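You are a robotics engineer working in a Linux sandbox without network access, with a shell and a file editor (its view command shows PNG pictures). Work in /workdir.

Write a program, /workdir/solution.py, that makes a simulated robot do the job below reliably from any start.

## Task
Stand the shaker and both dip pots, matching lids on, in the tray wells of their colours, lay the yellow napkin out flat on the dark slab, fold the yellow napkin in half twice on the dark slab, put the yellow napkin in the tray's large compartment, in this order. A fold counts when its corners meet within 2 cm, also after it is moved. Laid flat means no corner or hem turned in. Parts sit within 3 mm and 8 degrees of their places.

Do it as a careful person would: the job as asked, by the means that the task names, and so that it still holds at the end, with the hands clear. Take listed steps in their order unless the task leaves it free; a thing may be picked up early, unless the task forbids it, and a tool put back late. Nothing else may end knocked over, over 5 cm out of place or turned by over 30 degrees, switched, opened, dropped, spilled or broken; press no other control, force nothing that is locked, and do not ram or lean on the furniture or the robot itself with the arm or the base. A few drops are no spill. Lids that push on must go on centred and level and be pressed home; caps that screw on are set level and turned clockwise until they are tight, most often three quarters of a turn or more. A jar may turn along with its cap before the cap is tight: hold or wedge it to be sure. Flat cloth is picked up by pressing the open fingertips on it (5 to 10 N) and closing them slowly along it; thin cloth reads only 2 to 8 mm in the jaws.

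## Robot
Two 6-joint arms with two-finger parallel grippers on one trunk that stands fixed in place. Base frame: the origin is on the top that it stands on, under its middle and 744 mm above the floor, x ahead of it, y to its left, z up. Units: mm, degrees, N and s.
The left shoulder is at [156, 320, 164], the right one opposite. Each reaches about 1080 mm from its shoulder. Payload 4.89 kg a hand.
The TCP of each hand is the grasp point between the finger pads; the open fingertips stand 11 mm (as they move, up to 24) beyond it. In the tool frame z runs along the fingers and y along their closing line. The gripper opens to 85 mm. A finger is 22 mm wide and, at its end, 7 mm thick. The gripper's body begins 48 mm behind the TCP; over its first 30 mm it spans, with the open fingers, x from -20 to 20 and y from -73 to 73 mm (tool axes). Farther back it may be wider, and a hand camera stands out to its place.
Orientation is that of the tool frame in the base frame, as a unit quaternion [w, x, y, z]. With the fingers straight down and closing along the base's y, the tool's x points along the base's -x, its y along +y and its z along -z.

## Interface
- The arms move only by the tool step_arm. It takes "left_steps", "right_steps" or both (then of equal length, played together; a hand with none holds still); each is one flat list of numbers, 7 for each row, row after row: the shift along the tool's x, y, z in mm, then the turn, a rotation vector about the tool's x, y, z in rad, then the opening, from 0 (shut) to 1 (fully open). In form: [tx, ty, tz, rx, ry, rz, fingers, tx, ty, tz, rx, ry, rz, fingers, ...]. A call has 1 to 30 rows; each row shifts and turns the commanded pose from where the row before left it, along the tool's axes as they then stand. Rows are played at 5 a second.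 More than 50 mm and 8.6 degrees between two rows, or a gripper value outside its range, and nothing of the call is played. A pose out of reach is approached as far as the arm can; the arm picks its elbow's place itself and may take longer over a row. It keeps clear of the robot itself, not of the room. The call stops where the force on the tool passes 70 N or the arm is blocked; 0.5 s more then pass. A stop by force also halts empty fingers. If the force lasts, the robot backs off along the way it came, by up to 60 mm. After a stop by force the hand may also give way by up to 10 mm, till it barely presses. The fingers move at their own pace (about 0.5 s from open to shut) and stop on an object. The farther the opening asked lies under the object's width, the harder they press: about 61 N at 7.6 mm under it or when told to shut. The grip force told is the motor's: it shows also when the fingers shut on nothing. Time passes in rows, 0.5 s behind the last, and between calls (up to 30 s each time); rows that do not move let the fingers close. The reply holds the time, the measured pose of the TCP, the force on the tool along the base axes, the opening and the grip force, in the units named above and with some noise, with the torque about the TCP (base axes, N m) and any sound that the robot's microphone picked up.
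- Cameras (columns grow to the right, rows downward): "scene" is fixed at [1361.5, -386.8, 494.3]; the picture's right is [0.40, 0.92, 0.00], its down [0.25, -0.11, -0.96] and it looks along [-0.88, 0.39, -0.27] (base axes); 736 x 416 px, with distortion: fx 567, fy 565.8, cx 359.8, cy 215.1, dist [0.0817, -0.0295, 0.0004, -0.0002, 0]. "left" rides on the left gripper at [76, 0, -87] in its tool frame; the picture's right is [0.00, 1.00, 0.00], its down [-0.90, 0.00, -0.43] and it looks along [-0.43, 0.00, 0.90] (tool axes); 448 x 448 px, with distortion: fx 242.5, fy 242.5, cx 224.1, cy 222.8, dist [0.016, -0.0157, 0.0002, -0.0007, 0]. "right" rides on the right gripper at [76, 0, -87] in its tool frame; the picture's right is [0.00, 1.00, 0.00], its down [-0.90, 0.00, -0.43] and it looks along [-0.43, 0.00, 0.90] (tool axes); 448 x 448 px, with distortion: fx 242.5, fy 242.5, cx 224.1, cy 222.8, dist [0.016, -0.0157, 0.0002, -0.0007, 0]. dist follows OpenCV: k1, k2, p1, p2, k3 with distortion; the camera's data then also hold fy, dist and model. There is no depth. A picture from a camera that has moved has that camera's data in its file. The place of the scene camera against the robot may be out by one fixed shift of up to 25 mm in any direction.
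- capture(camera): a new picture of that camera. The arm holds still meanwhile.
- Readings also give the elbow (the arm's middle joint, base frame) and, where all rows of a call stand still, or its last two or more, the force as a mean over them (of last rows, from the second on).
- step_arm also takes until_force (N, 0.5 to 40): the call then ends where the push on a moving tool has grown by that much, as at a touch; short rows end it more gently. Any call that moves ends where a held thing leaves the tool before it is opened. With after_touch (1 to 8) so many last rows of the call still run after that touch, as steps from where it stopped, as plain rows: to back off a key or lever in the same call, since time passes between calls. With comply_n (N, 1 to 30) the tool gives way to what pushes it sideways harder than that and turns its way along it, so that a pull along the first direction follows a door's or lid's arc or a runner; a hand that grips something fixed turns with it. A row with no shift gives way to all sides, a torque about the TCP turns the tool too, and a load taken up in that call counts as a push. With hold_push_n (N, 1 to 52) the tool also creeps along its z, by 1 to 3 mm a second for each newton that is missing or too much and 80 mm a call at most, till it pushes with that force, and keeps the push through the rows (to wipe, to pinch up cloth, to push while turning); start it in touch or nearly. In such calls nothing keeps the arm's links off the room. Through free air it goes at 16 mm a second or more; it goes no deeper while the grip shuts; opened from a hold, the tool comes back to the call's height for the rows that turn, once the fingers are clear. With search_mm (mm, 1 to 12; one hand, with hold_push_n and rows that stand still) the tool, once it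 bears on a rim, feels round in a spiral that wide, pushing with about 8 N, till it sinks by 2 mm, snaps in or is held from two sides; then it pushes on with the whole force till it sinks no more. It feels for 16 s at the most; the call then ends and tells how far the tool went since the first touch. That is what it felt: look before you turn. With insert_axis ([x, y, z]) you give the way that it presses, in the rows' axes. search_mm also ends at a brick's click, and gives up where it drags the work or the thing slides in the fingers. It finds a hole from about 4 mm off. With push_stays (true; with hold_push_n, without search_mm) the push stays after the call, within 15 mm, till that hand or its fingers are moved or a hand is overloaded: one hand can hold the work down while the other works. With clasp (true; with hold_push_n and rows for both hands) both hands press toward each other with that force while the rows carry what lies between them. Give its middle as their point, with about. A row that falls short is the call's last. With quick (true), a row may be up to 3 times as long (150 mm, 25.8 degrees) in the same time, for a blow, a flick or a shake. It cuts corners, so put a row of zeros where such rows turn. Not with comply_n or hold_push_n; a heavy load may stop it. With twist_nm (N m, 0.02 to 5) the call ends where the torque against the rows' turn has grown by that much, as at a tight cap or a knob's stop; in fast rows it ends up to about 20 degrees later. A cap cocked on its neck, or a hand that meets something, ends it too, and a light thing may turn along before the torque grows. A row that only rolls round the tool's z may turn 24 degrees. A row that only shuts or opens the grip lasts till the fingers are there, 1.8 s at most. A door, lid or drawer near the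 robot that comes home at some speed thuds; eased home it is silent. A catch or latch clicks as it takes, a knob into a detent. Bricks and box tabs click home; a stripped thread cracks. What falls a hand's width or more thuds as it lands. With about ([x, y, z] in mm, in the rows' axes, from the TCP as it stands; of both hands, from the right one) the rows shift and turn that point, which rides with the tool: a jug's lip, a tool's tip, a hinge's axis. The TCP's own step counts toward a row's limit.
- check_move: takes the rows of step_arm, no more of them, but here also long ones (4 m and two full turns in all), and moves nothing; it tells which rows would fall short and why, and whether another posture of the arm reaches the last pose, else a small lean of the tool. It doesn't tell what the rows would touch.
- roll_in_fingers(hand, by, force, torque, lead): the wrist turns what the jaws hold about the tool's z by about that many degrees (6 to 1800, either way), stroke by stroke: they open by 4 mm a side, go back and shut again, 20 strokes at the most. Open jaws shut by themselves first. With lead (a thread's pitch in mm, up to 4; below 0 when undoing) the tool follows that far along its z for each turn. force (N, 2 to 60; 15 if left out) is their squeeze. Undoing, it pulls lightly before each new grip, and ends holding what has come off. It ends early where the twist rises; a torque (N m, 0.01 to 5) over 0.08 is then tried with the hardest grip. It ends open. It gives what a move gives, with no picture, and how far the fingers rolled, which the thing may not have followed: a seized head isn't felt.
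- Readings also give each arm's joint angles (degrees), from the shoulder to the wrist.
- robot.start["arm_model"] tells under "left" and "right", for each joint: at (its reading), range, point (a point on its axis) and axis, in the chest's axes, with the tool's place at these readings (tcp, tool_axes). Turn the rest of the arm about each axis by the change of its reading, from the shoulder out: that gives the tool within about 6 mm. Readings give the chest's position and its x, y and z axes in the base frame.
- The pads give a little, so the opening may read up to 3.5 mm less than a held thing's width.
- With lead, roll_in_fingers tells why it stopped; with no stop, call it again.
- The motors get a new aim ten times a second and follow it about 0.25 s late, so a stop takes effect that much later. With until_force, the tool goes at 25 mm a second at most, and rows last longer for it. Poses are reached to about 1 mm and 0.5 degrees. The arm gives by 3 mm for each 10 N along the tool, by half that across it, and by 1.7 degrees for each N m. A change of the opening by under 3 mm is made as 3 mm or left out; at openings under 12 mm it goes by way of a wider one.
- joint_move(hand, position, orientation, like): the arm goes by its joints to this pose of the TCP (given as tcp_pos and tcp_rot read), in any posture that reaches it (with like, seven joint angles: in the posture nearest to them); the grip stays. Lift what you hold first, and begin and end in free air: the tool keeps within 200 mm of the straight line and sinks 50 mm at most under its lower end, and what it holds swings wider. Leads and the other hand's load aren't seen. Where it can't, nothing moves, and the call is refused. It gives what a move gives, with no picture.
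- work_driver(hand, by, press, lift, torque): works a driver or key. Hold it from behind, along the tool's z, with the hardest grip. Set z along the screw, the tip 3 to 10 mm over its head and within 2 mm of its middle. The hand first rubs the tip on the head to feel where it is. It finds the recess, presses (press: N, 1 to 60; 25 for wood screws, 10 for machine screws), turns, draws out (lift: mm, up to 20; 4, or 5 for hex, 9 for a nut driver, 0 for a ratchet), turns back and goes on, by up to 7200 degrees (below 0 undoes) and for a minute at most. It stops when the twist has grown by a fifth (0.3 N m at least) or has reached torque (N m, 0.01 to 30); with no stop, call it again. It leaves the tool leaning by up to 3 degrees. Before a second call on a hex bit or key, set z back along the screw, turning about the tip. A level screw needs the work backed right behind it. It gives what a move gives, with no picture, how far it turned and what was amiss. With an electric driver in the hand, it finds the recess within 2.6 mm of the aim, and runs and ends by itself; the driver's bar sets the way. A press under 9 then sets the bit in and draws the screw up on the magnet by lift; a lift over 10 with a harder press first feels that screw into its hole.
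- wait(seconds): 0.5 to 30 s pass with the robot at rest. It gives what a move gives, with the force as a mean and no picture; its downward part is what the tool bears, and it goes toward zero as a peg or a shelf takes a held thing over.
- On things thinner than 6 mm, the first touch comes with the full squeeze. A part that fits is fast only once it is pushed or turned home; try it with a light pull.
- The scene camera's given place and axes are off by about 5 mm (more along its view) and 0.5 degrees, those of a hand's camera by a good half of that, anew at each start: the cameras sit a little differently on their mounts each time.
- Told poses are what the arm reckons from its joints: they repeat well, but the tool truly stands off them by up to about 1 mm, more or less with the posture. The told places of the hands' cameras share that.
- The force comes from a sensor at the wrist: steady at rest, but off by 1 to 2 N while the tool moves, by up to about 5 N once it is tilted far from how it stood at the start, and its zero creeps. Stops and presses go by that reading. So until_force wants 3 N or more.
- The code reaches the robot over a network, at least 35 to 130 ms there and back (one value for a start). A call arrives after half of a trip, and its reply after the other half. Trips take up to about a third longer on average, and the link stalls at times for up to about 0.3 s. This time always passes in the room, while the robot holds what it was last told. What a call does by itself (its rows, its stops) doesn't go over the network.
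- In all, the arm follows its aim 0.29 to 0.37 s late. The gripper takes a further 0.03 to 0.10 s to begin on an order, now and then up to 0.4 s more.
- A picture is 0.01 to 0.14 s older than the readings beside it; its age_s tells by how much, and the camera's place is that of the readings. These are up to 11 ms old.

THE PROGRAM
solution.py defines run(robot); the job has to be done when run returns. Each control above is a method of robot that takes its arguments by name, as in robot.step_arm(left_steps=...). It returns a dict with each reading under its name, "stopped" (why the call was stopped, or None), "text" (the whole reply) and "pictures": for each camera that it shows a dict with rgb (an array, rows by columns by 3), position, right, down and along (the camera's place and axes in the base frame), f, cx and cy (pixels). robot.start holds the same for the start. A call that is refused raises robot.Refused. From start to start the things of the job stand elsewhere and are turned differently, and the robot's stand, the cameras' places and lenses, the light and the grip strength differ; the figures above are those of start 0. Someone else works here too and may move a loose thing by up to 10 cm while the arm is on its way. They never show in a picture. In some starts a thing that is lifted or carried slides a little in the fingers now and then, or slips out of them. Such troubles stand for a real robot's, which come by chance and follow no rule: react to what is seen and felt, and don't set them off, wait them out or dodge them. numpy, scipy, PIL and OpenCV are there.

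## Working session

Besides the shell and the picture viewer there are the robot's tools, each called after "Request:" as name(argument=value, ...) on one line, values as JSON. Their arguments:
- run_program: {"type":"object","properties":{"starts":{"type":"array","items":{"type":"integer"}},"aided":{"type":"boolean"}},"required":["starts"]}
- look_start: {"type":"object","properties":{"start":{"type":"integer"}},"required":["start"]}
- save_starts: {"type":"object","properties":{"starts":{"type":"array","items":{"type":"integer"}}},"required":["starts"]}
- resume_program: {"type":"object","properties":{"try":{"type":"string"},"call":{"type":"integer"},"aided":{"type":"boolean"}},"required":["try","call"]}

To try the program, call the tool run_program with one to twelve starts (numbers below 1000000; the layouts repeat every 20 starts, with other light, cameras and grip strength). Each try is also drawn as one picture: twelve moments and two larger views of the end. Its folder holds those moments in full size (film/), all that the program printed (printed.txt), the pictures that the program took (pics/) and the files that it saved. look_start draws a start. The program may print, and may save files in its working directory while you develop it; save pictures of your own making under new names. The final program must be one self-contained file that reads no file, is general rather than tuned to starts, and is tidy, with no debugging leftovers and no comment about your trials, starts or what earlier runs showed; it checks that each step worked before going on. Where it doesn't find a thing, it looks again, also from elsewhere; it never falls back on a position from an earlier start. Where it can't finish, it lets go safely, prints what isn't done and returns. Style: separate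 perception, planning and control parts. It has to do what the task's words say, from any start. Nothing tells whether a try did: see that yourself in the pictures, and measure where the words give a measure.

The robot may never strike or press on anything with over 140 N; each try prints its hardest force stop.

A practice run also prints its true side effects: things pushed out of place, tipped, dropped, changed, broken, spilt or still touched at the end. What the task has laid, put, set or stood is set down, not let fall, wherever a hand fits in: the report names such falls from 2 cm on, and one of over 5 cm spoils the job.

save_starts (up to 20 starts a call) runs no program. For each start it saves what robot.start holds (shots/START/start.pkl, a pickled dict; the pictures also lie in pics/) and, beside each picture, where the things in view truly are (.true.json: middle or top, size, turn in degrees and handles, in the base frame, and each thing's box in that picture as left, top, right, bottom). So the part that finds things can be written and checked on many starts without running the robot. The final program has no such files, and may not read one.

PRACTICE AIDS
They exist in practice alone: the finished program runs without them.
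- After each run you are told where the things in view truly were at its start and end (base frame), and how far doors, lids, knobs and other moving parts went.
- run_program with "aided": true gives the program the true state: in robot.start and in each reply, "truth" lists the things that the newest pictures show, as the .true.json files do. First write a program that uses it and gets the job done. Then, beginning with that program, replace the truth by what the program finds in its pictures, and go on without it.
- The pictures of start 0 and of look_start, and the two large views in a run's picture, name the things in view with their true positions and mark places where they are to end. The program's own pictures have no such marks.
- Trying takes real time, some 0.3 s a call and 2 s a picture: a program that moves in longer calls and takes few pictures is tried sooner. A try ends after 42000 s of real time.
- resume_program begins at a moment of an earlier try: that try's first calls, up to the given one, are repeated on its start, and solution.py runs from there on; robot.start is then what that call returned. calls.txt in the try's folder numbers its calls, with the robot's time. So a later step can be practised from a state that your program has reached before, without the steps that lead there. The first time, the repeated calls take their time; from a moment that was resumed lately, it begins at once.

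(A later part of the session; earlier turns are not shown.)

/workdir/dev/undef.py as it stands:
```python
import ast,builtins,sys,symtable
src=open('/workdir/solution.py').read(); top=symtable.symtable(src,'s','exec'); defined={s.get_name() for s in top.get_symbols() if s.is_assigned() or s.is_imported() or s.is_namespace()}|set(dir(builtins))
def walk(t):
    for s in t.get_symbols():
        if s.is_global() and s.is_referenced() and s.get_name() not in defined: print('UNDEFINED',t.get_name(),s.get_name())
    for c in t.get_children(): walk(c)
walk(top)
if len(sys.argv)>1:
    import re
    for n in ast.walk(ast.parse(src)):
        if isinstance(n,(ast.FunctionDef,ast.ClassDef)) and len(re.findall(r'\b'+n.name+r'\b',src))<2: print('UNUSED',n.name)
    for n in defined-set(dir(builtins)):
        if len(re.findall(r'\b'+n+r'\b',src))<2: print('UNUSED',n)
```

```bash
cd /workdir && wc -l solution.py && cat dev/fin.sh && ls && ls -t | head -5 && python3 dev/raw2.py 050 . 1 0.9 185 4; ls -la /tmp/m.png
```

```text
2495 solution.py
#!/bin/bash
cd /workdir; cat src/*.py > solution.py; python3 -m py_compile solution.py; python3 dev/undef.py x; wc solution.py
__pycache__
dev
pics
runs
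shots
solution.py
src
start0
runs
__pycache__
solution.py
dev
src
-rw-r--r-- 1 agent agent 1504895 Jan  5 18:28 /tmp/m.png
```

```bash
cd /workdir && grep -n -i -E "debug|imwrite|open\(|pickle|truth|trial|earlier run|start [0-9]|layout|TODO|np\.save|\.save\(" solution.py | head -30; grep -n "print(" solution.py; python3 -m pyflakes solution.py 2>&1 | head
```

```text
2196:                print("Trouble: %s." % trouble)
2368:                print("Trouble: %s." % trouble)
2484:            print("Trouble: %s." % trouble)
2495:    print("Not done: %s." % "; ".join(undone) if undone else "Done.")
python3.13: No module named pyflakes
```

View /tmp/m.png

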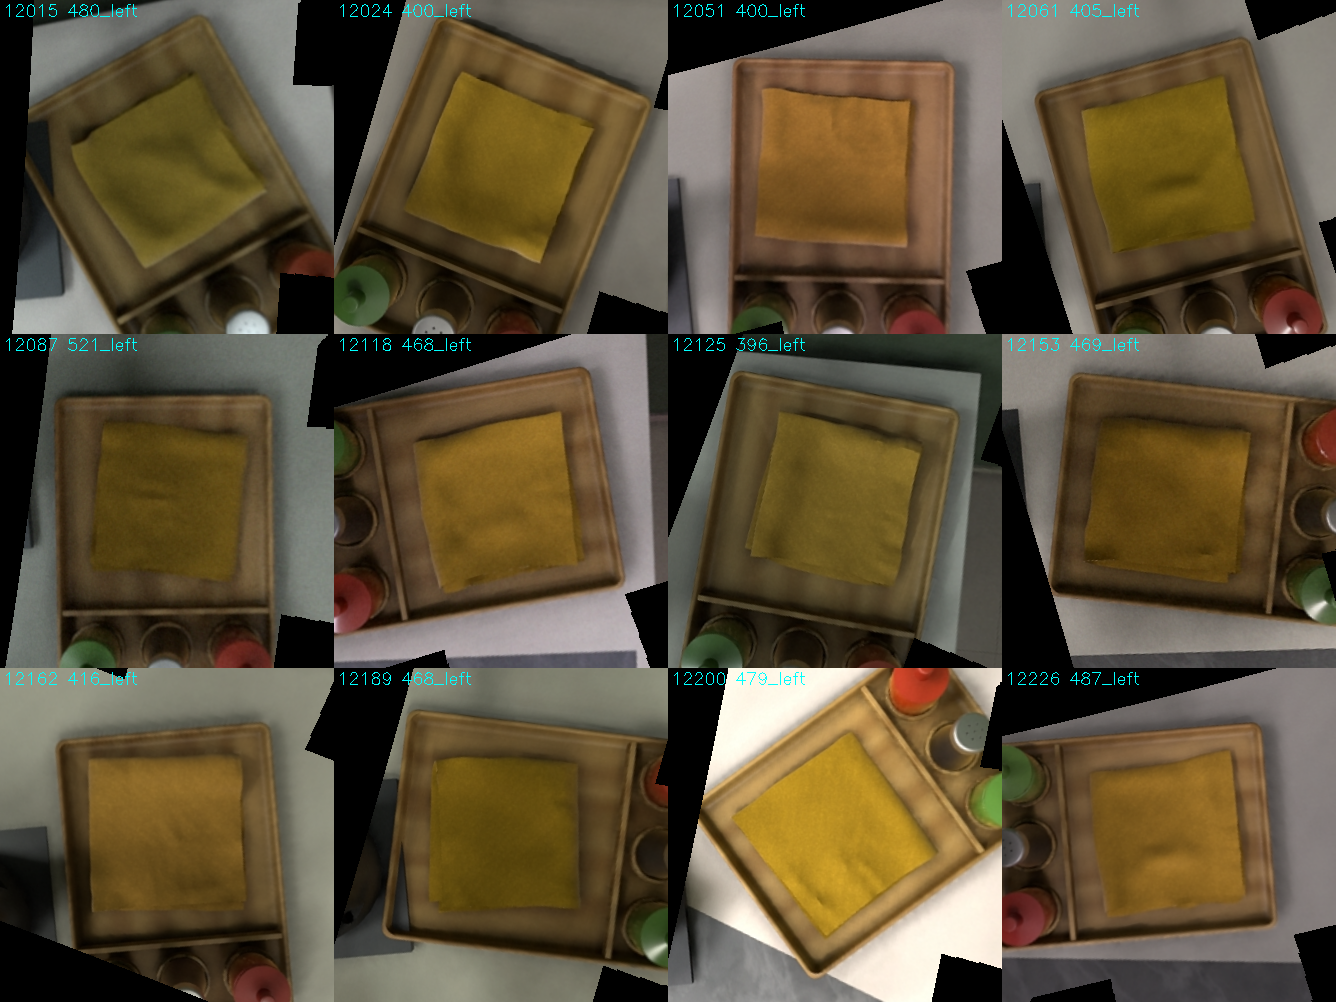

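```bash
cd /workdir && wc -l src/*.py && sed -n 1,520p solution.py
```

```text
   150 src/00_head.py
   181 src/10_view.py
   331 src/15_things.py
    80 src/17_strays.py
   130 src/20_napkin.py
    95 src/30_kin.py
   223 src/40_plan.py
   480 src/45_drape.py
   204 src/50_control.py
   129 src/52_draping.py
   163 src/55_eyes.py
   171 src/60_rigid.py
   133 src/70_folding.py
    25 src/90_run.py
  2495 total
"""Set a tasting tray: shaker and lidded dip pots into their wells, then the napkin, laid flat and folded twice.

Units are mm, degrees and N; places are in the robot's base frame. The parts of this file:
geometry, perception (pictures -> places), planning (places -> poses and paths),
control (paths -> robot calls) and the job itself.
"""
import functools
import itertools
import re
from collections import namedtuple

import cv2
import numpy as np
from scipy import ndimage, optimize, sparse
from scipy.sparse import csgraph
from scipy.spatial.transform import Rotation

HANDS = ("left", "right")
OTHER = {"left": "right", "right": "left"}
UP = np.array([0.0, 0.0, 1.0])
FULL_OPENING = 85.0


class Trouble(Exception):
    """A step did not work out."""


class NoWay(Trouble):
    """An arm has no clear way to a pose."""


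# ======================================================================================
# Geometry
# ======================================================================================

Pose = namedtuple("Pose", "pos rot")
Capsules = namedtuple("Capsules", "starts ends radii")


def first(findings):
    """The first finding that isn't None, else None."""
    return next((finding for finding in findings if finding is not None), None)


def unit(v):
    v = np.asarray(v, float)
    return v / (np.linalg.norm(v, axis=-1, keepdims=True) + 1e-12)


def dot(a, b):
    return (a * b).sum(-1)


def span(a, b):
    """Level distance between two places."""
    return float(np.hypot(a[0] - b[0], a[1] - b[1]))


def at_height(xy, z):
    return np.array([xy[0], xy[1], z], float)


def heading(degrees):
    return np.array([np.cos(np.radians(degrees)), np.sin(np.radians(degrees))])


def bearing(v):
    return float(np.degrees(np.arctan2(v[1], v[0])))


def left_of(v):
    return np.array([-v[1], v[0]])


def wrap(degrees, period=360.0):
    return (degrees + period / 2) % period - period / 2


def ramp(value, low, high):
    return np.clip((value - low) / (high - low), 0, 1)


def turn(axis, degrees):
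    return Rotation.from_rotvec(np.radians(degrees) * unit(axis)).as_matrix()


def angle_between(rot_a, rot_b):
    return float(np.degrees(Rotation.from_matrix(rot_a.T @ rot_b).magnitude()))


def tool_rot(yaw=0.0, tilt=0.0):
    """Fingers down, closing across the heading `yaw`; `tilt` leans the hand toward that heading."""
    return turn(UP, yaw) @ np.diag([-1.0, 1.0, -1.0]) @ turn([0, 1, 0], tilt)


def leaned(rot, toward, degrees):
    """The orientation `rot` with the back of the hand leaned toward a level direction."""
    return turn([-toward[1], toward[0], 0.0], degrees) @ rot


def between(a, b, t):
    swing = Rotation.from_matrix(a.rot.T @ b.rot).as_rotvec()
    return Pose(a.pos + (b.pos - a.pos) * t, a.rot @ Rotation.from_rotvec(swing * t).as_matrix())


def shifted(pose, by):
    return Pose(pose.pos + np.asarray(by, float), pose.rot)


def stack(poses):
    return Pose(np.array([pose.pos for pose in poses]), np.array([pose.rot for pose in poses]))


def segment_distance(a0, a1, b0, b1):
    """Shortest distance between two line segments; works on arrays of them."""
    da, db, r = a1 - a0, b1 - b0, a0 - b0
    aa, bb, ab = dot(da, da) + 1e-9, dot(db, db) + 1e-9, dot(da, db)
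    ar, br = dot(da, r), dot(db, r)
    s = np.clip((ab * br - ar * bb) / (aa * bb - ab * ab + 1e-9), 0, 1)
    t = np.clip((ab * s + br) / bb, 0, 1)
    s = np.clip((ab * t - ar) / aa, 0, 1)
    return np.linalg.norm(r + da * s[..., None] - db * t[..., None], axis=-1)


def capsules(items):
    """Capsules from a list of (end, end, radius); the ends may be arrays of places."""
    starts, ends, radii = zip(*items)
    return Capsules(np.stack(starts, -2).astype(float), np.stack(ends, -2).astype(float), np.array(radii, float))


def part(shapes, which):
    return Capsules(shapes.starts[..., which, :], shapes.ends[..., which, :], shapes.radii[which])


def joined(*shapes):
    return Capsules(*(np.concatenate(field) for field in zip(*filter(None, shapes))))


def gap(a, b):
    """Smallest gap between two sets of capsules."""
    distances = segment_distance(a.starts[..., :, None, :], a.ends[..., :, None, :],
                                 b.starts[..., None, :, :], b.ends[..., None, :, :])
    return (distances - a.radii[:, None] - b.radii).min((-2, -1))


def tip_reach(opening):
    """How far the fingertips stand beyond the TCP at an opening."""
    return np.interp(opening, [0, 12, 30, 43.3, 55.4, 68.5, 85.3], [23.7, 23.9, 23.3, 22, 19.7, 16.3, 10.5])




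# ======================================================================================
# Perception: pictures
# ======================================================================================

class Camera:
    """The geometry of a picture. `mount` corrects the camera's place (mm) and axes (degrees), along its own axes."""

    def __init__(self, picture, mount=(0.0,) * 6):
        axes = np.stack([picture["right"], picture["down"], picture["along"]], -1).astype(float)
        self.origin = np.asarray(picture["position"], float) + axes @ mount[:3]
        self.axes = axes @ Rotation.from_rotvec(np.radians(mount[3:])).as_matrix()
        self.focal = np.array([picture["f"], picture.get("fy", picture["f"])], float)
        self.centre = np.array([picture["cx"], picture["cy"]], float)
        self.distortion = np.array(picture.get("dist", np.zeros(5)), float)

    def pixels(self, places):
        x, y, z = np.moveaxis((places - self.origin) @ self.axes, -1, 0)
        x, y = x / np.maximum(z, 1e-3), y / np.maximum(z, 1e-3)
        k1, k2, p1, p2, k3 = self.distortion
        r2 = np.minimum(x * x + y * y, 2.2)
        gain = 1 + r2 * (k1 + r2 * (k2 + r2 * k3)) + 2 * np.clip(p1 * y + p2 * x, -0.1, 0.1)
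        return np.stack([x * gain + p2 * r2, y * gain + p1 * r2], -1) * self.focal + self.centre

    def on_level(self, pixels, z):
        """The places at a height that pixels look at."""
        lens = np.array([[self.focal[0], 0, self.centre[0]], [0, self.focal[1], self.centre[1]], [0, 0, 1]])
        flat = cv2.undistortPoints(np.reshape(pixels, (-1, 1, 2)).astype(float), lens, self.distortion)[:, 0]
        rays = np.c_[flat, np.ones(len(flat))] @ self.axes.T
        return self.origin + rays * ((z - self.origin[2]) / np.minimum(rays[:, 2:], -1e-3))

    def pixel_size(self, place):
        return np.linalg.norm(place - self.origin) / self.focal[0]


class View(Camera):
    """A hand camera's picture, balanced by the colour `white`, with the open gripper and `robot_parts` blanked."""

    def __init__(self, picture, mount=(0.0,) * 6, white=1.0, robot_parts=None):
        super().__init__(picture, mount)
        self.rgb = (np.asarray(picture["rgb"]) / white).astype(np.float32)
        pixels = np.stack(np.indices(self.rgb.shape[:2])[::-1], -1)
        x, y = np.moveaxis((pixels - self.centre) / self.focal, -1, 0)
        self.rgb[y > np.interp(abs(x), [0.27, 0.3, 0.55, 0.8], [0.58, 0.1, 0.1, 0.3])] = np.nan
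        if robot_parts is not None:
            coarse = pixels[2::4, 2::4]
            ends = self.on_level(coarse, 50.0)
            gaps = gap(capsules([(self.origin + 0 * ends, ends, 3)]), robot_parts).reshape(coarse.shape[:2])
            self.rgb[cv2.resize(gaps, self.rgb.shape[1::-1]) < 0] = np.nan

    def colours(self, places):
        """The colours seen at a two-dimensional array of places; NaN where they aren't shown."""
        pixels = np.clip(self.pixels(places), -9, 9999).astype(np.float32)
        return cv2.remap(self.rgb, pixels, None, cv2.INTER_LINEAR, borderValue=(np.nan,) * 3)

    def white_level(self):
        return np.nanpercentile(self.rgb[::4, ::4], 90)


def level_grid(centre, half, step, z):
    """Places on a level grid: x grows with the rows and y with the columns."""
    xs, ys = (np.arange(-reach, reach + step / 2, step) for reach in np.broadcast_to(half, 2))
    return np.stack([*np.meshgrid(centre[0] + xs, centre[1] + ys, indexing="ij"), np.full((len(xs), len(ys)), z)], -1)


def tone(colours):
    """Colours on a scale on which a step doesn't depend on the light."""
    return np.log(colours + 8.0)


def tint(colours, name):
    """How surely (0 to 1) colours are of the named kind."""
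    tones = tone(colours)
    warm, gold = tones[..., 0] - tones[..., 1], tones[..., 1] - tones[..., 2]
    red = ramp(warm - np.interp(gold, (0, 0.4, 1.4), (0, 0.32, 0.62)), 0.08, 0.25)
    if name == "red":
        return red
    if name == "green":
        return ramp(-warm, 0.05, 0.15) * ramp(gold, 0.03, 0.16)
    if name == "grey":
        return ramp(np.hypot(warm, gold), 0.3, 0.15)
    return ramp(gold, 0.12, 0.25) * ramp(warm, 0.0, 0.06) * (1 - red)


def edge_points(view, places, outward, reach, brighter_outside=False):
    """The sharpest step in colour along each line through `places`, and how strong it is."""
    pixel = view.pixel_size(places.mean(0))
    offsets = np.arange(-reach - 2 * pixel, reach + 2 * pixel, pixel / 4)
    seen = view.colours(places[:, None] + outward[:, None] * offsets[:, None]) + 8.0
    slopes = ndimage.gaussian_filter1d(seen, 3, axis=1, order=1, mode="nearest") / seen.mean(1, keepdims=True)
    steps = np.nan_to_num(slopes.mean(-1) if brighter_outside else np.linalg.norm(slopes, axis=-1))[:, 8:-8]
    best = steps.argmax(1)
    return places + outward * offsets[8 + best, None], 4 * steps.max(1) * (best > 0) * (best < steps.shape[1] - 1)


# ======================================================================================
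# Perception: the slab, the table and the cameras' mounts
# ======================================================================================

class Square(namedtuple("Square", "centre yaw half")):
    """A level square."""

    def axes(self):
        return turn(UP, self.yaw)

    def beyond(self, places):
        """How far places lie outside the square; below 0 inside."""
        return abs((places[..., :2] - self.centre[:2]) @ self.axes()[:2, :2]).max(-1) - self.half

    def outline(self, per_side):
        outward = np.repeat([at_height(heading(self.yaw + 90 * side), 0) for side in range(4)], per_side, axis=0)
        along = np.tile(np.linspace(-0.93, 0.93, per_side), 4)[:, None] * np.cross(UP, outward)
        return self.centre + self.half * (outward + along), outward


def find_slab(view):
    """The dark square on the light table, roughly; None if the view doesn't show it."""
    centres = level_grid((330, 0), (220, 320), 10, 0.0).reshape(-1, 1, 3)
    best, least = None, 0.22
    for yaw in range(-45, 45, 3):
        rim, outward = Square(np.zeros(3), yaw, 210.0).outline(10)
        steps = tone(view.colours(centres + rim + 11 * outward)) - tone(view.colours(centres + rim - 11 * outward))
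        scores = np.clip(np.nan_to_num(steps[..., 0]), -0.2, 0.6).mean(1)
        if scores.max() > least:
            best, least = Square(centres[scores.argmax(), 0], yaw, 210.0), scores.max()
    return best


def calibrate(pictures, slab):
    """The slab and the hand cameras' mounts that bring its edges together in all (hand, picture) pairs."""
    def unpack(values):
        return Square(values[:3], values[3], values[4]), dict(zip(HANDS, values[5:].reshape(2, 6)))

    def misses(values):
        slab, mounts = unpack(values)
        off_edge = [slab.beyond(Camera(picture, mounts[hand]).on_level(pixels, slab.centre[2]))
                    for (hand, picture), pixels in zip(pictures, edges) if len(pixels)]
        return np.concatenate([*off_edge, values[2:3] / 8, values[5:] / np.tile([2, 2, 6, 0.3, 0.3, 0.3], 2)])

    values = np.array([*slab.centre, slab.yaw, slab.half, *np.zeros(12)])
    for reach, slack in ((22, 3.0), (8, 1.0), (4, 0.5)):
        slab, mounts = unpack(values)
        edges = []
        for hand, picture in pictures:
            view = View(picture, mounts[hand])
            points, strengths = edge_points(view, *slab.outline(40), reach, brighter_outside=True)
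            edges.append(view.pixels(points[strengths > 0.1]))
        values = optimize.least_squares(misses, values, loss="cauchy", f_scale=slack, x_scale="jac").x
    return unpack(values)


def table_white(views, slab):
    """The colour of the table beside the slab, by which a camera's pictures are balanced."""
    rim, outward = slab.outline(40)
    seen = np.vstack([view.colours((rim + 8 * outward)[None])[0][edge_points(view, rim, outward, 4, True)[1] > 0.1]
                      for view in views])
    return np.nanmedian(seen / seen.mean(-1, keepdims=True), axis=0)


def find_brink(views, slab):
    """How far the table's front edge lies ahead of the slab's middle; None if the views don't show it."""
    rim, ahead = (side[:40] for side in slab.outline(40))
    for reach in (20, 45, 80):
        edges = [edge_points(view, rim + (7 + reach) * ahead, -ahead, reach, brighter_outside=True) for view in views]
        found = np.concatenate([(points[strengths > 0.08] - slab.centre) @ ahead[0] for points, strengths in edges])
        if len(found) > 30 and np.median(abs(found - np.median(found))) < 3:
            return float(np.median(found))
    return None


def find_wall(views, slab):
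    """The table's left end, beyond which no arm may go, as (normal, distance); None if the views don't show it."""
    ahead, left = slab.axes().T[:2]
    reaches = np.arange(slab.half + 60, 1000, 3.0)
    places = slab.centre + reaches[:, None, None] * left + np.linspace(-slab.half, slab.half, 40)[:, None] * ahead
    drops = np.array([(tone(view.colours(places - 7 * left)) - tone(view.colours(places + 7 * left))).min(-1)
                      for view in views])
    scores = np.clip(np.nan_to_num(np.fmax.reduce(drops)), 0, 0.45).mean(1)
    ends = np.flatnonzero(scores > 0.33)
    return (left, left @ slab.centre + reaches[ends[-1]] - 12) if len(ends) else None


# ======================================================================================
# Perception: the tray and the round things
# ======================================================================================

# Each round thing is known by one level circle on it: the shaker's cap, a pot's rim, a lid's edge, a well's ring.
# These are the proportions of the set; its size is measured on the tray. `seat` is the height at which
# what goes into or onto it comes to stand, `tips` and `width` tell where the fingers hold it.
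Shape = namedtuple("Shape", "radius circle height girth seat tips width")
SHAPES = {
    "shaker": Shape(radius=17.4, circle=56.5, height=58.5, girth=24.5, seat=0.0, tips=46.0, width=35.0),
    "pot": Shape(radius=27.3, circle=40.5, height=41.0, girth=27.3, seat=35.5, tips=19.0, width=54.6),
    "lid": Shape(radius=27.3, circle=8.5, height=26.5, girth=27.3, seat=0.0, tips=16.0, width=15.0),
    "well": Shape(radius=29.8, circle=12.5, height=15.0, girth=29.8, seat=6.0, tips=0.0, width=0.0),
}
LID_BY_EDGE = SHAPES["lid"]._replace(tips=6.5, width=54.6)
WELL_COLOURS = ("red", "grey", "green")
WELL_PITCH, WELLS_TO_COMPARTMENT, COMPARTMENT_HALF, CAP_HOLE_PITCH = 74.5, 158.0, 110.0, 7.3

Tray = namedtuple("Tray", "wells compartment scale")


class Thing(namedtuple("Thing", "colour kind foot scale axis", defaults=[UP])):
    """A round thing with the middle of its bottom at `foot`; its axis points up unless it has fallen over."""

    @property
    def key(self):
        return self.colour, self.kind

    @property
    def overturned(self):
        """Whether it is a lid that lies so that it is taken by its edge."""
        return self.kind == "lid" and self.axis[2] < 0.72

    @property
    def shape(self):
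        return Shape(*(self.scale * np.array(LID_BY_EDGE if self.overturned else SHAPES[self.kind])))

    def circle(self):
        return self.foot + self.shape.circle * UP

    def seat(self):
        return self.foot + self.shape.seat * UP

    def middle(self):
        return self.foot + self.shape.height / 2 * self.axis

    def stood_on(self, foot):
        return self._replace(foot=foot, axis=UP)

    def righted(self):
        """The thing turned upright about the place where fingers hold it."""
        return self.stood_on(self.foot + self.shape.tips * (self.axis - UP))


def spokes(count):
    return np.c_[heading(np.arange(count) * 360 / count).T, np.zeros(count)]


def roundness(colours, radii):
    """For each cell and radius (in cells): how much of a circle round it shows as an edge, and how much is in view."""
    tones = cv2.GaussianBlur(tone(colours), (3, 3), 0.7)
    dx, dy = np.gradient(tones, axis=(0, 1))
    power = (dx * dx + dy * dy).sum(-1) + 0.002
    edges = [np.nan_to_num(field.sum(-1) / power) for field in (dx * dx - dy * dy, 2 * dx * dy)]
    reach = int(max(radii)) + 3
    x, y = np.mgrid[-reach:reach + 1, -reach:reach + 1]
    doubled, found = 2 * np.arctan2(y, x), []
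    for radius in radii:
        ring = np.exp(-((np.hypot(x, y) - radius) / 0.8) ** 2)
        ring /= ring.sum()
        found.append(cv2.filter2D(edges[0], -1, ring * np.cos(doubled)) + cv2.filter2D(edges[1], -1, ring * np.sin(doubled)))
    return np.array(found), cv2.filter2D(np.isfinite(power).astype(np.float32), -1, ring)


def disc(radius):
    return np.uint8(np.hypot(*np.mgrid[-int(radius):int(radius) + 1, -int(radius):int(radius) + 1]) <= radius)


def disc_mean(values, radius):
    return cv2.filter2D(np.nan_to_num(values).astype(np.float32), -1, disc(radius) / disc(radius).sum())


def circle_scores(views, grid, radius, colour, sizes=(0.97, 1.03)):
    """How well all views agree on a circle of about this radius, filled with this colour, at each place of a grid."""
    cell = grid[1, 0, 0] - grid[0, 0, 0]
    total, weight = 0.0, 0.35
    for view in views:
        colours = view.colours(grid)
        rounds, shown = roundness(colours, radius / cell * np.array(sizes))
        filled = ramp(disc_mean(tint(colours, colour), 0.9 * radius / cell), 0.15, 0.7)
        total, weight = total + (0.15 * shown + 0.85 * rounds) * filled, weight + shown
    return (total / weight).max(0)


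def dark_body_scores(views, grid, radius):
    """How surely the slanted views show a dark body standing on each place of a grid."""
    total, weight = 0.1, 0.2
    for view in views:
        sight = view.origin - grid
        colours = view.colours(grid + 0.8 * radius * (UP + unit(sight * [1, 1, 0])))
        light = colours.mean(-1)
        trust = ramp(np.hypot(sight[..., 0], sight[..., 1]) / sight[..., 2], 0.15, 0.4) * np.isfinite(light)
        dark = ramp(light / view.white_level(), 0.7, 0.45) * tint(colours, "grey")
        total, weight = total + trust * np.nan_to_num(dark), weight + trust
    return total / weight


def peaks(scores, grid, apart, count):
    """The best places of a score map with their scores, best first."""
    scores, found = scores.copy(), []
    for _ in range(count):
        cell = np.unravel_index(scores.argmax(), scores.shape)
        found.append((grid[cell], scores[cell]))
        scores[np.linalg.norm(grid - grid[cell], axis=-1) < apart] = -1
    return found


def centre_of_rings(view, centre, radius):
    """The place near a guess round which a rim looks most alike in all directions."""
    rim = (np.arange(0.8 * radius, 1.13 * radius, 0.5)[:, None, None] * spokes(60)).reshape(-1, 3)
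    for reach, step in ((4.8, 0.8), (0.8, 0.2)):
        centres = level_grid(centre, reach, step, centre[2]).reshape(-1, 3)
        tones = tone(view.colours(centres[:, None] + rim)).reshape(len(centres), -1, 60, 3)
        steps = np.nan_to_num(tones[:, 2:] - tones[:, :-2])
        steps /= np.linalg.norm(steps, axis=-1, keepdims=True) + 0.3
        centre = centres[(steps.mean(2) ** 2).sum((1, 2)).argmax()]
    return centre


def likely_things(views, grid, barred, colour, kind, scale):
    """Where on a grid a thing may stand, the likeliest place first. `barred` marks the cells where it can't."""
    shape = Thing(colour, kind, None, scale).shape
    scores = circle_scores(views, grid + shape.circle * UP, shape.radius, colour)
    if kind == "shaker":
        scores += circle_scores(views, grid + 6 * UP, shape.girth, colour)
        scores *= dark_body_scores(views, grid, shape.girth) / 2
    return [Thing(colour, kind, place, scale) for place, score in peaks(scores * ~barred, grid, 40, 3) if score > 0.25]


def measure_thing(view, thing, reach=14.0):
    """The thing as a close view from above shows it, within `reach` of where it is thought to be; None if it isn't there."""
    centre = cap_centre(view, thing, reach) if thing.kind == "shaker" else None
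    if centre is None:
        centre = rim_centre(view, thing, reach)
    return None if centre is None else thing._replace(foot=at_height(centre, thing.foot[2]))


def rim_centre(view, thing, reach):
    """The middle of a thing, known by its round rim and its colours."""
    grid = level_grid(thing.foot, reach + 45, 1.2, thing.circle()[2])
    near = np.linalg.norm(grid - thing.circle(), axis=-1) < reach
    (centre, score), = peaks(circle_scores([view], grid, thing.shape.radius, thing.colour, (0.96, 1.0, 1.04)) * near, grid, 1, 1)
    centre = centre_of_rings(view, centre, thing.shape.radius)
    return centre if score > 0.42 and kind_by_rim(view, centre, thing.shape.radius, thing.colour) == thing.kind else None


def cap_centre(view, shaker, reach):
    """The middle of the shaker's cap, known by its seven holes."""
    grid = level_grid(shaker.foot, reach + 12, 0.5, shaker.foot[2] + shaker.shape.height)
    light = tone(view.colours(grid)).mean(-1)
    specks = np.nan_to_num(cv2.GaussianBlur(light, (17, 17), 4) - cv2.GaussianBlur(light, (5, 5), 1))
    patch, fits = level_grid((0, 0), 10.5, 0.5, 0)[:, :, None], []
    for yaw in range(0, 60, 6):
        holes = np.vstack([np.zeros(3), CAP_HOLE_PITCH * shaker.scale * spokes(6) @ turn(UP, yaw)])
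        pattern = np.exp(-((patch - holes) ** 2).sum(-1) / 2.9).sum(-1)
        fits.append(cv2.filter2D(specks, -1, (pattern - pattern.mean()) / pattern.std() / pattern.size))
    scores = np.max(fits, axis=0) / np.sqrt(cv2.blur(specks ** 2, pattern.shape) + 1e-5)
    (centre, score), = peaks(scores * (np.linalg.norm((grid - shaker.foot)[..., :2], axis=-1) < reach), grid, 1, 1)
    return centre if score > 0.58 else None


def sits_level(view, lid):
    """Whether a lid's knob stands over its middle; the more slanted the view, the less it can tell."""
    top, sight = lid.foot + (lid.shape.height - 1) * UP, unit(view.origin - lid.foot)
    return span(centre_of_rings(view, top, lid.shape.width / 2), top) < max(1.3, 14 * span(sight, UP))


def kind_by_rim(view, centre, radius, colour):
    """A well has a wooden ring; a pot's rim is lighter than its inside; a lid is all alike; the shaker's cap may glare."""
    inner, rim = np.nan_to_num(view.colours(centre + radius * np.array([0.7, 0.93])[:, None, None] * spokes(36))) + 1
    if tint(rim, "wood").mean() > tint(rim, colour).mean():
        return "well"
    if tint(rim, colour).mean() < 0.4:
        return None
    if colour == "grey":
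        return "shaker" if np.median(inner) > 0.8 * view.white_level() else None
    return "pot" if np.median(inner.max(-1) / rim.max(-1)) < 0.85 else "lid"
```

Request:
run_program(starts=[13003,13108,13210,13312,13414,13516,13617,13719,13813,13904,14007,14106])

```text
start 13003: the program ran to its end; ended at 863 s after 403 calls; force stops 0; side effects: none; picture: runs/051_start13003/film.png
truly, at the start (base frame, mm): bamboo tasting tray middle [333.0, 426.0, 7.0], turned 80.0 degrees; salsa pot middle [157.0, -191.0, 18.0], turned -175.0 degrees; salsa pot lid middle [303.0, -176.0, 10.0], turned 78.0 degrees; guacamole pot middle [440.0, -232.0, 18.0], turned -1.0 degrees; guacamole pot lid middle [411.0, -432.0, 10.0], turned 34.0 degrees; pepper shaker middle [313.0, -323.0, 28.0], turned 124.0 degrees; yellow napkin middle [249.0, 75.0, 1.0], its own corners [[246.0, 177.0, -3.0], [375.0, 234.0, -4.0], [313.0, 133.0, -1.0], [217.0, -102.0, -3.0]], 44% lying open; dark slab top [300.0, 54.0, -4.0], turned -93.0 degrees; tray's large compartment top [380.0, 419.0, 2.0], turned 80.0 degrees
truly, at the end (base frame, mm): bamboo tasting tray middle [333.0, 427.0, 7.0], turned 80.0 degrees; salsa pot middle [196.0, 365.0, 25.0], turned 100.0 degrees; salsa pot lid middle [195.0, 365.0, 54.0], turned -2.0 degrees; guacamole pot middle [225.0, 528.0, 25.0], turned -55.0 degrees; guacamole pot lid middle [223.0, 528.0, 54.0], turned -113.0 degrees; pepper shaker middle [210.0, 446.0, 34.0], turned 74.0 degrees; yellow napkin middle [381.0, 416.0, 7.0], its own corners [[431.0, 330.0, 5.0], [449.0, 329.0, 5.0], [444.0, 329.0, 14.0], [436.0, 328.0, 4.0]], 26% lying open; dark slab top [300.0, 54.0, -4.0], turned -93.0 degrees; tray's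 large compartment top [380.0, 419.0, 2.0], turned 80.0 degrees
Trouble: the fingers didn't get round the green pot.
Done.

start 13108: the program ran to its end; ended at 950 s after 438 calls; force stops 0; side effects: none; picture: runs/051_start13108/film.png
truly, at the start (base frame, mm): bamboo tasting tray middle [325.0, 463.0, 6.0], turned 74.0 degrees; salsa pot middle [343.0, -161.0, 17.0], turned 150.0 degrees; salsa pot lid middle [449.0, -137.0, 9.0], turned -31.0 degrees; guacamole pot middle [418.0, -297.0, 17.0], turned -87.0 degrees; guacamole pot lid middle [231.0, -295.0, 9.0], turned 124.0 degrees; pepper shaker middle [242.0, -121.0, 26.0], turned -90.0 degrees; yellow napkin middle [215.0, 146.0, 1.0], its own corners [[201.0, 247.0, -3.0], [324.0, 317.0, -4.0], [272.0, 211.0, -2.0], [199.0, -32.0, -3.0]], 43% lying open; dark slab top [298.0, 112.0, -4.0], turned -92.0 degrees; tray's large compartment top [368.0, 451.0, 2.0], turned 74.0 degrees
truly, at the end (base frame, mm): bamboo tasting tray middle [325.0, 463.0, 6.0], turned 74.0 degrees; salsa pot middle [190.0, 421.0, 23.0], turned 159.0 degrees; salsa pot lid middle [190.0, 421.0, 50.0], turned -1.0 degrees; guacamole pot middle [234.0, 570.0, 23.0], turned 78.0 degrees; guacamole pot lid middle [235.0, 569.0, 50.0], turned 134.0 degrees; pepper shaker middle [211.0, 496.0, 32.0], turned -170.0 degrees; yellow napkin middle [369.0, 449.0, 4.0], its own corners [[325.0, 546.0, 3.0], [318.0, 545.0, 3.0], [323.0, 542.0, 5.0], [318.0, 545.0, 2.0]], 26% lying open; dark slab top [298.0, 112.0, -4.0], turned -92.0 degrees; tray's large compartment top [367.0, 451.0, 2.0], turned 74.0 degrees
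Done.

start 13210: the program ran to its end; ended at 775 s after 347 calls; force stops 0; side effects: none; picture: runs/051_start13210/film.png
truly, at the start (base frame, mm): bamboo tasting tray middle [306.0, 363.0, 6.0], turned -110.0 degrees; salsa pot middle [396.0, -259.0, 17.0], turned 119.0 degrees; salsa pot lid middle [184.0, -294.0, 10.0], turned 80.0 degrees; guacamole pot middle [274.0, -501.0, 17.0], turned -17.0 degrees; guacamole pot lid middle [94.0, -301.0, 10.0], turned 21.0 degrees; pepper shaker middle [197.0, -217.0, 25.0], turned -144.0 degrees; yellow napkin middle [241.0, 12.0, 2.0], its own corners [[254.0, 113.0, -2.0], [391.0, 150.0, -3.0], [313.0, 59.0, 0.0], [179.0, -157.0, -2.0]], 43% lying open; dark slab top [268.0, 3.0, -3.0], turned -99.0 degrees; tray's large compartment top [266.0, 377.0, 3.0], turned -110.0 degrees
truly, at the end (base frame, mm): bamboo tasting tray middle [306.0, 362.0, 6.0], turned -110.0 degrees; salsa pot middle [437.0, 392.0, 23.0], turned 100.0 degrees; salsa pot lid middle [437.0, 391.0, 49.0], turned -139.0 degrees; guacamole pot middle [385.0, 254.0, 23.0], turned -67.0 degrees; guacamole pot lid middle [385.0, 254.0, 49.0], turned -139.0 degrees; pepper shaker middle [411.0, 324.0, 31.0], turned -145.0 degrees; yellow napkin middle [262.0, 378.0, 5.0], its own corners [[168.0, 328.0, 4.0], [164.0, 327.0, 3.0], [173.0, 324.0, 9.0], [166.0, 330.0, 9.0]], 26% lying open; dark slab top [268.0, 3.0, -3.0], turned -99.0 degrees; tray's large compartment top [267.0, 377.0, 3.0], turned -110.0 degrees
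Done.

start 13312: the program ran to its end; ended at 774 s after 345 calls; force stops 0; side effects: none; picture: runs/051_start13312/film.png
truly, at the start (base frame, mm): bamboo tasting tray middle [336.0, 546.0, 2.0], turned -148.0 degrees; salsa pot middle [465.0, -173.0, 13.0], turned 68.0 degrees; salsa pot lid middle [124.0, -119.0, 6.0], turned 42.0 degrees; guacamole pot middle [268.0, -163.0, 13.0], turned -88.0 degrees; guacamole pot lid middle [370.0, -119.0, 6.0], turned 81.0 degrees; pepper shaker middle [114.0, -239.0, 22.0], turned 132.0 degrees; yellow napkin middle [297.0, 162.0, -2.0], its own corners [[301.0, 264.0, -6.0], [434.0, 312.0, -7.0], [365.0, 216.0, -5.0], [252.0, -12.0, -6.0]], 44% lying open; dark slab top [312.0, 144.0, -8.0], turned -92.0 degrees; tray's large compartment top [312.0, 583.0, -2.0], turned -148.0 degrees
truly, at the end (base frame, mm): bamboo tasting tray middle [336.0, 547.0, 2.0], turned -148.0 degrees; salsa pot middle [461.0, 489.0, 19.0], turned 38.0 degrees; salsa pot lid middle [461.0, 490.0, 46.0], turned 52.0 degrees; guacamole pot middle [333.0, 408.0, 19.0], turned -158.0 degrees; guacamole pot lid middle [332.0, 408.0, 46.0], turned 71.0 degrees; pepper shaker middle [397.0, 449.0, 28.0], turned 112.0 degrees; yellow napkin middle [315.0, 589.0, 3.0], its own corners [[349.0, 689.0, -1.0], [352.0, 687.0, 6.0], [339.0, 693.0, 3.0], [346.0, 690.0, 6.0]], 26% lying open; dark slab top [312.0, 144.0, -8.0], turned -92.0 degrees; tray's large compartment top [312.0, 583.0, -2.0], turned -148.0 degrees
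Done.

start 13414: the program ran to its end; ended at 965 s after 445 calls; force stops 0; side effects: none; picture: runs/051_start13414/film.png
truly, at the start (base frame, mm): bamboo tasting tray middle [341.0, 461.0, 9.0], turned -35.0 degrees; salsa pot middle [297.0, -421.0, 19.0], turned -149.0 degrees; salsa pot lid middle [479.0, -225.0, 12.0], turned 147.0 degrees; guacamole pot middle [411.0, -441.0, 19.0], turned 160.0 degrees; guacamole pot lid middle [418.0, -335.0, 12.0], turned -110.0 degrees; pepper shaker middle [95.0, -279.0, 27.0], turned -41.0 degrees; yellow napkin middle [295.0, 32.0, 5.0], its own corners [[286.0, 133.0, 1.0], [412.0, 199.0, 0.0], [356.0, 94.0, 2.0], [270.0, -146.0, 1.0]], 44% lying open; dark slab top [331.0, 31.0, -1.0], turned -96.0 degrees; tray's large compartment top [316.0, 428.0, 5.0], turned -35.0 degrees
truly, at the end (base frame, mm): bamboo tasting tray middle [341.0, 463.0, 9.0], turned -36.0 degrees; salsa pot middle [346.0, 593.0, 25.0], turned 129.0 degrees; salsa pot lid middle [345.0, 594.0, 50.0], turned 39.0 degrees; guacamole pot middle [462.0, 510.0, 25.0], turned 84.0 degrees; guacamole pot lid middle [460.0, 510.0, 50.0], turned -176.0 degrees; pepper shaker middle [404.0, 552.0, 33.0], turned 155.0 degrees; yellow napkin middle [322.0, 439.0, 7.0], its own corners [[309.0, 547.0, 6.0], [312.0, 546.0, 8.0], [305.0, 539.0, 8.0], [313.0, 538.0, 10.0]], 26% lying open; dark slab top [331.0, 31.0, -1.0], turned -96.0 degrees; tray's large compartment top [317.0, 429.0, 5.0], turned -36.0 degrees
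Trouble: a move stopped in row 1 (left hand): the held thing left the tool; the commanded pose is now the measured one.
Done.

start 13516: the program ran to its end; ended at 1131 s after 502 calls; force stops 0; side effects: none; picture: runs/051_start13516/film.png
truly, at the start (base frame, mm): bamboo tasting tray middle [216.0, 193.0, 7.0], turned -89.0 degrees; salsa pot middle [224.0, -494.0, 19.0], turned 10.0 degrees; salsa pot lid middle [-4.0, -259.0, 11.0], turned 55.0 degrees; guacamole pot middle [274.0, -637.0, 19.0], turned -171.0 degrees; guacamole pot lid middle [379.0, -445.0, 11.0], turned -37.0 degrees; pepper shaker middle [208.0, -389.0, 28.0], turned -48.0 degrees; yellow napkin middle [255.0, -134.0, 2.0], its own corners [[266.0, -33.0, -2.0], [401.0, 8.0, -3.0], [326.0, -85.0, -1.0], [198.0, -305.0, -2.0]], 43% lying open; dark slab top [261.0, -138.0, -3.0], turned -93.0 degrees; tray's large compartment top [169.0, 193.0, 3.0], turned -89.0 degrees; wooden rolling pin middle [-54.0, -961.0, 177.0], turned -85.0 degrees
truly, at the end (base frame, mm): bamboo tasting tray middle [215.0, 193.0, 7.0], turned -89.0 degrees; salsa pot middle [337.0, 274.0, 25.0], turned -60.0 degrees; salsa pot lid middle [337.0, 273.0, 54.0], turned -175.0 degrees; guacamole pot middle [339.0, 113.0, 25.0], turned -170.0 degrees; guacamole pot lid middle [339.0, 113.0, 54.0], turned -16.0 degrees; pepper shaker middle [337.0, 195.0, 34.0], turned -108.0 degrees; yellow napkin middle [162.0, 194.0, 7.0], its own corners [[110.0, 95.0, 4.0], [111.0, 101.0, 3.0], [104.0, 110.0, 4.0], [112.0, 106.0, 13.0]], 25% lying open; dark slab top [261.0, -138.0, -3.0], turned -93.0 degrees; tray's large compartment top [169.0, 192.0, 3.0], turned -89.0 degrees
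Done.

start 13617: the program ran to its end; ended at 902 s after 419 calls; force stops 0; side effects: none; picture: runs/051_start13617/film.png
truly, at the start (base frame, mm): bamboo tasting tray middle [309.0, 521.0, 10.0], turned -163.0 degrees; salsa pot middle [453.0, -133.0, 22.0], turned 13.0 degrees; salsa pot lid middle [322.0, -253.0, 14.0], turned -34.0 degrees; guacamole pot middle [422.0, -266.0, 22.0], turned 103.0 degrees; guacamole pot lid middle [316.0, -126.0, 14.0], turned -119.0 degrees; pepper shaker middle [215.0, -125.0, 32.0], turned 0.0 degrees; yellow napkin middle [300.0, 144.0, 5.0], its own corners [[304.0, 246.0, 1.0], [436.0, 295.0, 0.0], [368.0, 197.0, 2.0], [252.0, -30.0, 1.0]], 43% lying open; dark slab top [324.0, 117.0, 0.0], turned -93.0 degrees; tray's large compartment top [295.0, 567.0, 6.0], turned -163.0 degrees
truly, at the end (base frame, mm): bamboo tasting tray middle [309.0, 522.0, 10.0], turned -163.0 degrees; salsa pot middle [424.0, 426.0, 29.0], turned 13.0 degrees; salsa pot lid middle [425.0, 426.0, 58.0], turned -85.0 degrees; guacamole pot middle [268.0, 379.0, 29.0], turned 3.0 degrees; guacamole pot lid middle [268.0, 378.0, 58.0], turned 161.0 degrees; pepper shaker middle [347.0, 402.0, 38.0], turned -90.0 degrees; yellow napkin middle [299.0, 563.0, 9.0], its own corners [[339.0, 668.0, 7.0], [340.0, 667.0, 12.0], [330.0, 665.0, 10.0], [337.0, 660.0, 12.0]], 27% lying open; dark slab top [324.0, 117.0, 0.0], turned -93.0 degrees; tray's large compartment top [295.0, 567.0, 6.0], turned -163.0 degrees
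Trouble: the fingers didn't get round the red lid.
Done.

start 13719: the program ran to its end; ended at 952 s after 448 calls; force stops 0; side effects: none; picture: runs/051_start13719/film.png
truly, at the start (base frame, mm): bamboo tasting tray middle [315.0, 385.0, 0.0], turned 7.0 degrees; salsa pot middle [20.0, -229.0, 10.0], turned -87.0 degrees; salsa pot lid middle [188.0, -298.0, 3.0], turned -177.0 degrees; guacamole pot middle [429.0, -447.0, 10.0], turned -31.0 degrees; guacamole pot lid middle [265.0, -375.0, 3.0], turned 15.0 degrees; pepper shaker middle [335.0, -255.0, 19.0], turned 108.0 degrees; yellow napkin middle [292.0, 9.0, -4.0], its own corners [[291.0, 112.0, -8.0], [421.0, 166.0, -9.0], [357.0, 67.0, -7.0], [250.0, -173.0, -8.0]], 43% lying open; dark slab top [306.0, -3.0, -10.0], turned -96.0 degrees; tray's large compartment top [321.0, 343.0, -4.0], turned 7.0 degrees
truly, at the end (base frame, mm): bamboo tasting tray middle [316.0, 383.0, 0.0], turned 7.0 degrees; salsa pot middle [230.0, 483.0, 16.0], turned 162.0 degrees; salsa pot lid middle [231.0, 483.0, 42.0], turned 70.0 degrees; guacamole pot middle [375.0, 503.0, 16.0], turned -132.0 degrees; guacamole pot lid middle [375.0, 504.0, 42.0], turned -95.0 degrees; pepper shaker middle [302.0, 494.0, 25.0], turned 30.0 degrees; yellow napkin middle [322.0, 342.0, -2.0], its own corners [[380.0, 434.0, -3.0], [382.0, 427.0, 6.0], [387.0, 430.0, -2.0], [384.0, 428.0, -3.0]], 26% lying open; dark slab top [306.0, -3.0, -10.0], turned -96.0 degrees; tray's large compartment top [322.0, 341.0, -4.0], turned 7.0 degrees
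Done.

start 13813: the program ran to its end; ended at 740 s after 357 calls; force stops 0; side effects: none; picture: runs/051_start13813/film.png
truly, at the start (base frame, mm): bamboo tasting tray middle [364.0, 396.0, 8.0], turned -101.0 degrees; salsa pot middle [449.0, -210.0, 19.0], turned -144.0 degrees; salsa pot lid middle [438.0, -312.0, 12.0], turned 104.0 degrees; guacamole pot middle [206.0, -325.0, 19.0], turned 92.0 degrees; guacamole pot lid middle [338.0, -356.0, 12.0], turned 180.0 degrees; pepper shaker middle [298.0, -211.0, 28.0], turned -28.0 degrees; yellow napkin middle [279.0, 48.0, 4.0], its own corners [[284.0, 149.0, 0.0], [417.0, 197.0, -1.0], [347.0, 100.0, 1.0], [229.0, -125.0, 0.0]], 43% lying open; dark slab top [303.0, 20.0, -1.0], turned -93.0 degrees; tray's large compartment top [321.0, 404.0, 4.0], turned -101.0 degrees
truly, at the end (base frame, mm): bamboo tasting tray middle [364.0, 396.0, 8.0], turned -101.0 degrees; salsa pot middle [493.0, 449.0, 25.0], turned -14.0 degrees; salsa pot lid middle [493.0, 449.0, 52.0], turned -116.0 degrees; guacamole pot middle [462.0, 299.0, 25.0], turned -38.0 degrees; guacamole pot lid middle [463.0, 299.0, 52.0], turned -40.0 degrees; pepper shaker middle [478.0, 374.0, 34.0], turned 82.0 degrees; yellow napkin middle [325.0, 399.0, 7.0], its own corners [[372.0, 308.0, 7.0], [369.0, 304.0, 13.0], [374.0, 305.0, 5.0], [372.0, 307.0, 6.0]], 26% lying open; dark slab top [303.0, 20.0, -1.0], turned -93.0 degrees; tray's large compartment top [321.0, 404.0, 4.0], turned -101.0 degrees
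Done.

start 13904: the program ran to its end; ended at 869 s after 409 calls; force stops 0; side effects: none; picture: runs/051_start13904/film.png
truly, at the start (base frame, mm): bamboo tasting tray middle [379.0, 457.0, 5.0], turned 152.0 degrees; salsa pot middle [67.0, -159.0, 17.0], turned -101.0 degrees; salsa pot lid middle [173.0, -348.0, 9.0], turned -137.0 degrees; guacamole pot middle [434.0, -200.0, 17.0], turned -57.0 degrees; guacamole pot lid middle [344.0, -374.0, 9.0], turned 150.0 degrees; pepper shaker middle [221.0, -188.0, 26.0], turned -128.0 degrees; yellow napkin middle [263.0, 79.0, 1.0], its own corners [[279.0, 180.0, -4.0], [415.0, 213.0, -4.0], [336.0, 127.0, -2.0], [199.0, -89.0, -4.0]], 43% lying open; dark slab top [307.0, 65.0, -5.0], turned -96.0 degrees; tray's large compartment top [400.0, 498.0, 1.0], turned 152.0 degrees
truly, at the end (base frame, mm): bamboo tasting tray middle [379.0, 457.0, 5.0], turned 152.0 degrees; salsa pot middle [394.0, 311.0, 23.0], turned 120.0 degrees; salsa pot lid middle [394.0, 310.0, 51.0], turned 153.0 degrees; guacamole pot middle [252.0, 386.0, 23.0], turned -127.0 degrees; guacamole pot lid middle [252.0, 385.0, 51.0], turned 100.0 degrees; pepper shaker middle [322.0, 349.0, 32.0], turned 145.0 degrees; yellow napkin middle [403.0, 498.0, 4.0], its own corners [[301.0, 461.0, 2.0], [300.0, 465.0, 2.0], [313.0, 453.0, 14.0], [305.0, 459.0, 7.0]], 26% lying open; dark slab top [307.0, 65.0, -5.0], turned -96.0 degrees; tray's large compartment top [400.0, 498.0, 1.0], turned 152.0 degrees
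Trouble: the tray isn't to be seen.
Done.

start 14007: the program ran to its end; ended at 1017 s after 518 calls; force stops 0; side effects: none; picture: runs/051_start14007/film.png
truly, at the start (base frame, mm): bamboo tasting tray middle [310.0, 314.0, 2.0], turned 177.0 degrees; salsa pot middle [309.0, -326.0, 13.0], turned 110.0 degrees; salsa pot lid middle [560.0, -299.0, 5.0], turned -119.0 degrees; guacamole pot middle [473.0, -299.0, 13.0], turned 88.0 degrees; guacamole pot lid middle [182.0, -310.0, 5.0], turned -81.0 degrees; pepper shaker middle [450.0, -438.0, 21.0], turned -66.0 degrees; yellow napkin middle [313.0, -41.0, -2.0], its own corners [[306.0, 61.0, -7.0], [433.0, 124.0, -7.0], [375.0, 20.0, -5.0], [283.0, -219.0, -6.0]], 44% lying open; dark slab top [324.0, -70.0, -8.0], turned -88.0 degrees; tray's large compartment top [313.0, 358.0, -2.0], turned 177.0 degrees
truly, at the end (base frame, mm): bamboo tasting tray middle [310.0, 313.0, 2.0], turned 177.0 degrees; salsa pot middle [378.0, 194.0, 18.0], turned 80.0 degrees; salsa pot lid middle [378.0, 193.0, 45.0], turned -112.0 degrees; guacamole pot middle [228.0, 202.0, 18.0], turned -11.0 degrees; guacamole pot lid middle [227.0, 202.0, 45.0], turned -163.0 degrees; pepper shaker middle [304.0, 198.0, 27.0], turned -146.0 degrees; yellow napkin middle [309.0, 349.0, 3.0], its own corners [[227.0, 283.0, 2.0], [221.0, 284.0, 1.0], [230.0, 287.0, 9.0], [214.0, 296.0, 7.0]], 26% lying open; dark slab top [324.0, -70.0, -8.0], turned -88.0 degrees; tray's large compartment top [313.0, 356.0, -2.0], turned 177.0 degrees
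Trouble: the fingers didn't get round the red lid.
Done.

start 14106: the program ran to its end; ended at 798 s after 361 calls; force stops 0; side effects: none; picture: runs/051_start14106/film.png
truly, at the start (base frame, mm): bamboo tasting tray middle [334.0, 441.0, -1.0], turned 90.0 degrees; salsa pot middle [436.0, -158.0, 10.0], turned 157.0 degrees; salsa pot lid middle [182.0, -325.0, 3.0], turned -112.0 degrees; guacamole pot middle [258.0, -238.0, 10.0], turned -60.0 degrees; guacamole pot lid middle [206.0, -137.0, 3.0], turned 31.0 degrees; pepper shaker middle [453.0, -391.0, 18.0], turned 62.0 degrees; yellow napkin middle [376.0, 109.0, -4.0], its own corners [[390.0, 211.0, -9.0], [526.0, 248.0, -9.0], [449.0, 157.0, -7.0], [314.0, -60.0, -8.0]], 43% lying open; dark slab top [340.0, 89.0, -10.0], turned -96.0 degrees; tray's large compartment top [375.0, 441.0, -4.0], turned 90.0 degrees
truly, at the end (base frame, mm): bamboo tasting tray middle [333.0, 441.0, -1.0], turned 90.0 degrees; salsa pot middle [223.0, 368.0, 15.0], turned 58.0 degrees; salsa pot lid middle [223.0, 368.0, 41.0], turned 168.0 degrees; guacamole pot middle [223.0, 513.0, 15.0], turned -130.0 degrees; guacamole pot lid middle [222.0, 513.0, 41.0], turned -59.0 degrees; pepper shaker middle [224.0, 440.0, 24.0], turned -8.0 degrees; yellow napkin middle [382.0, 430.0, 1.0], its own corners [[436.0, 344.0, -4.0], [439.0, 341.0, 0.0], [446.0, 348.0, -2.0], [446.0, 347.0, 0.0]], 25% lying open; dark slab top [340.0, 89.0, -10.0], turned -96.0 degrees; tray's large compartment top [375.0, 441.0, -4.0], turned 90.0 degrees
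Done.
```

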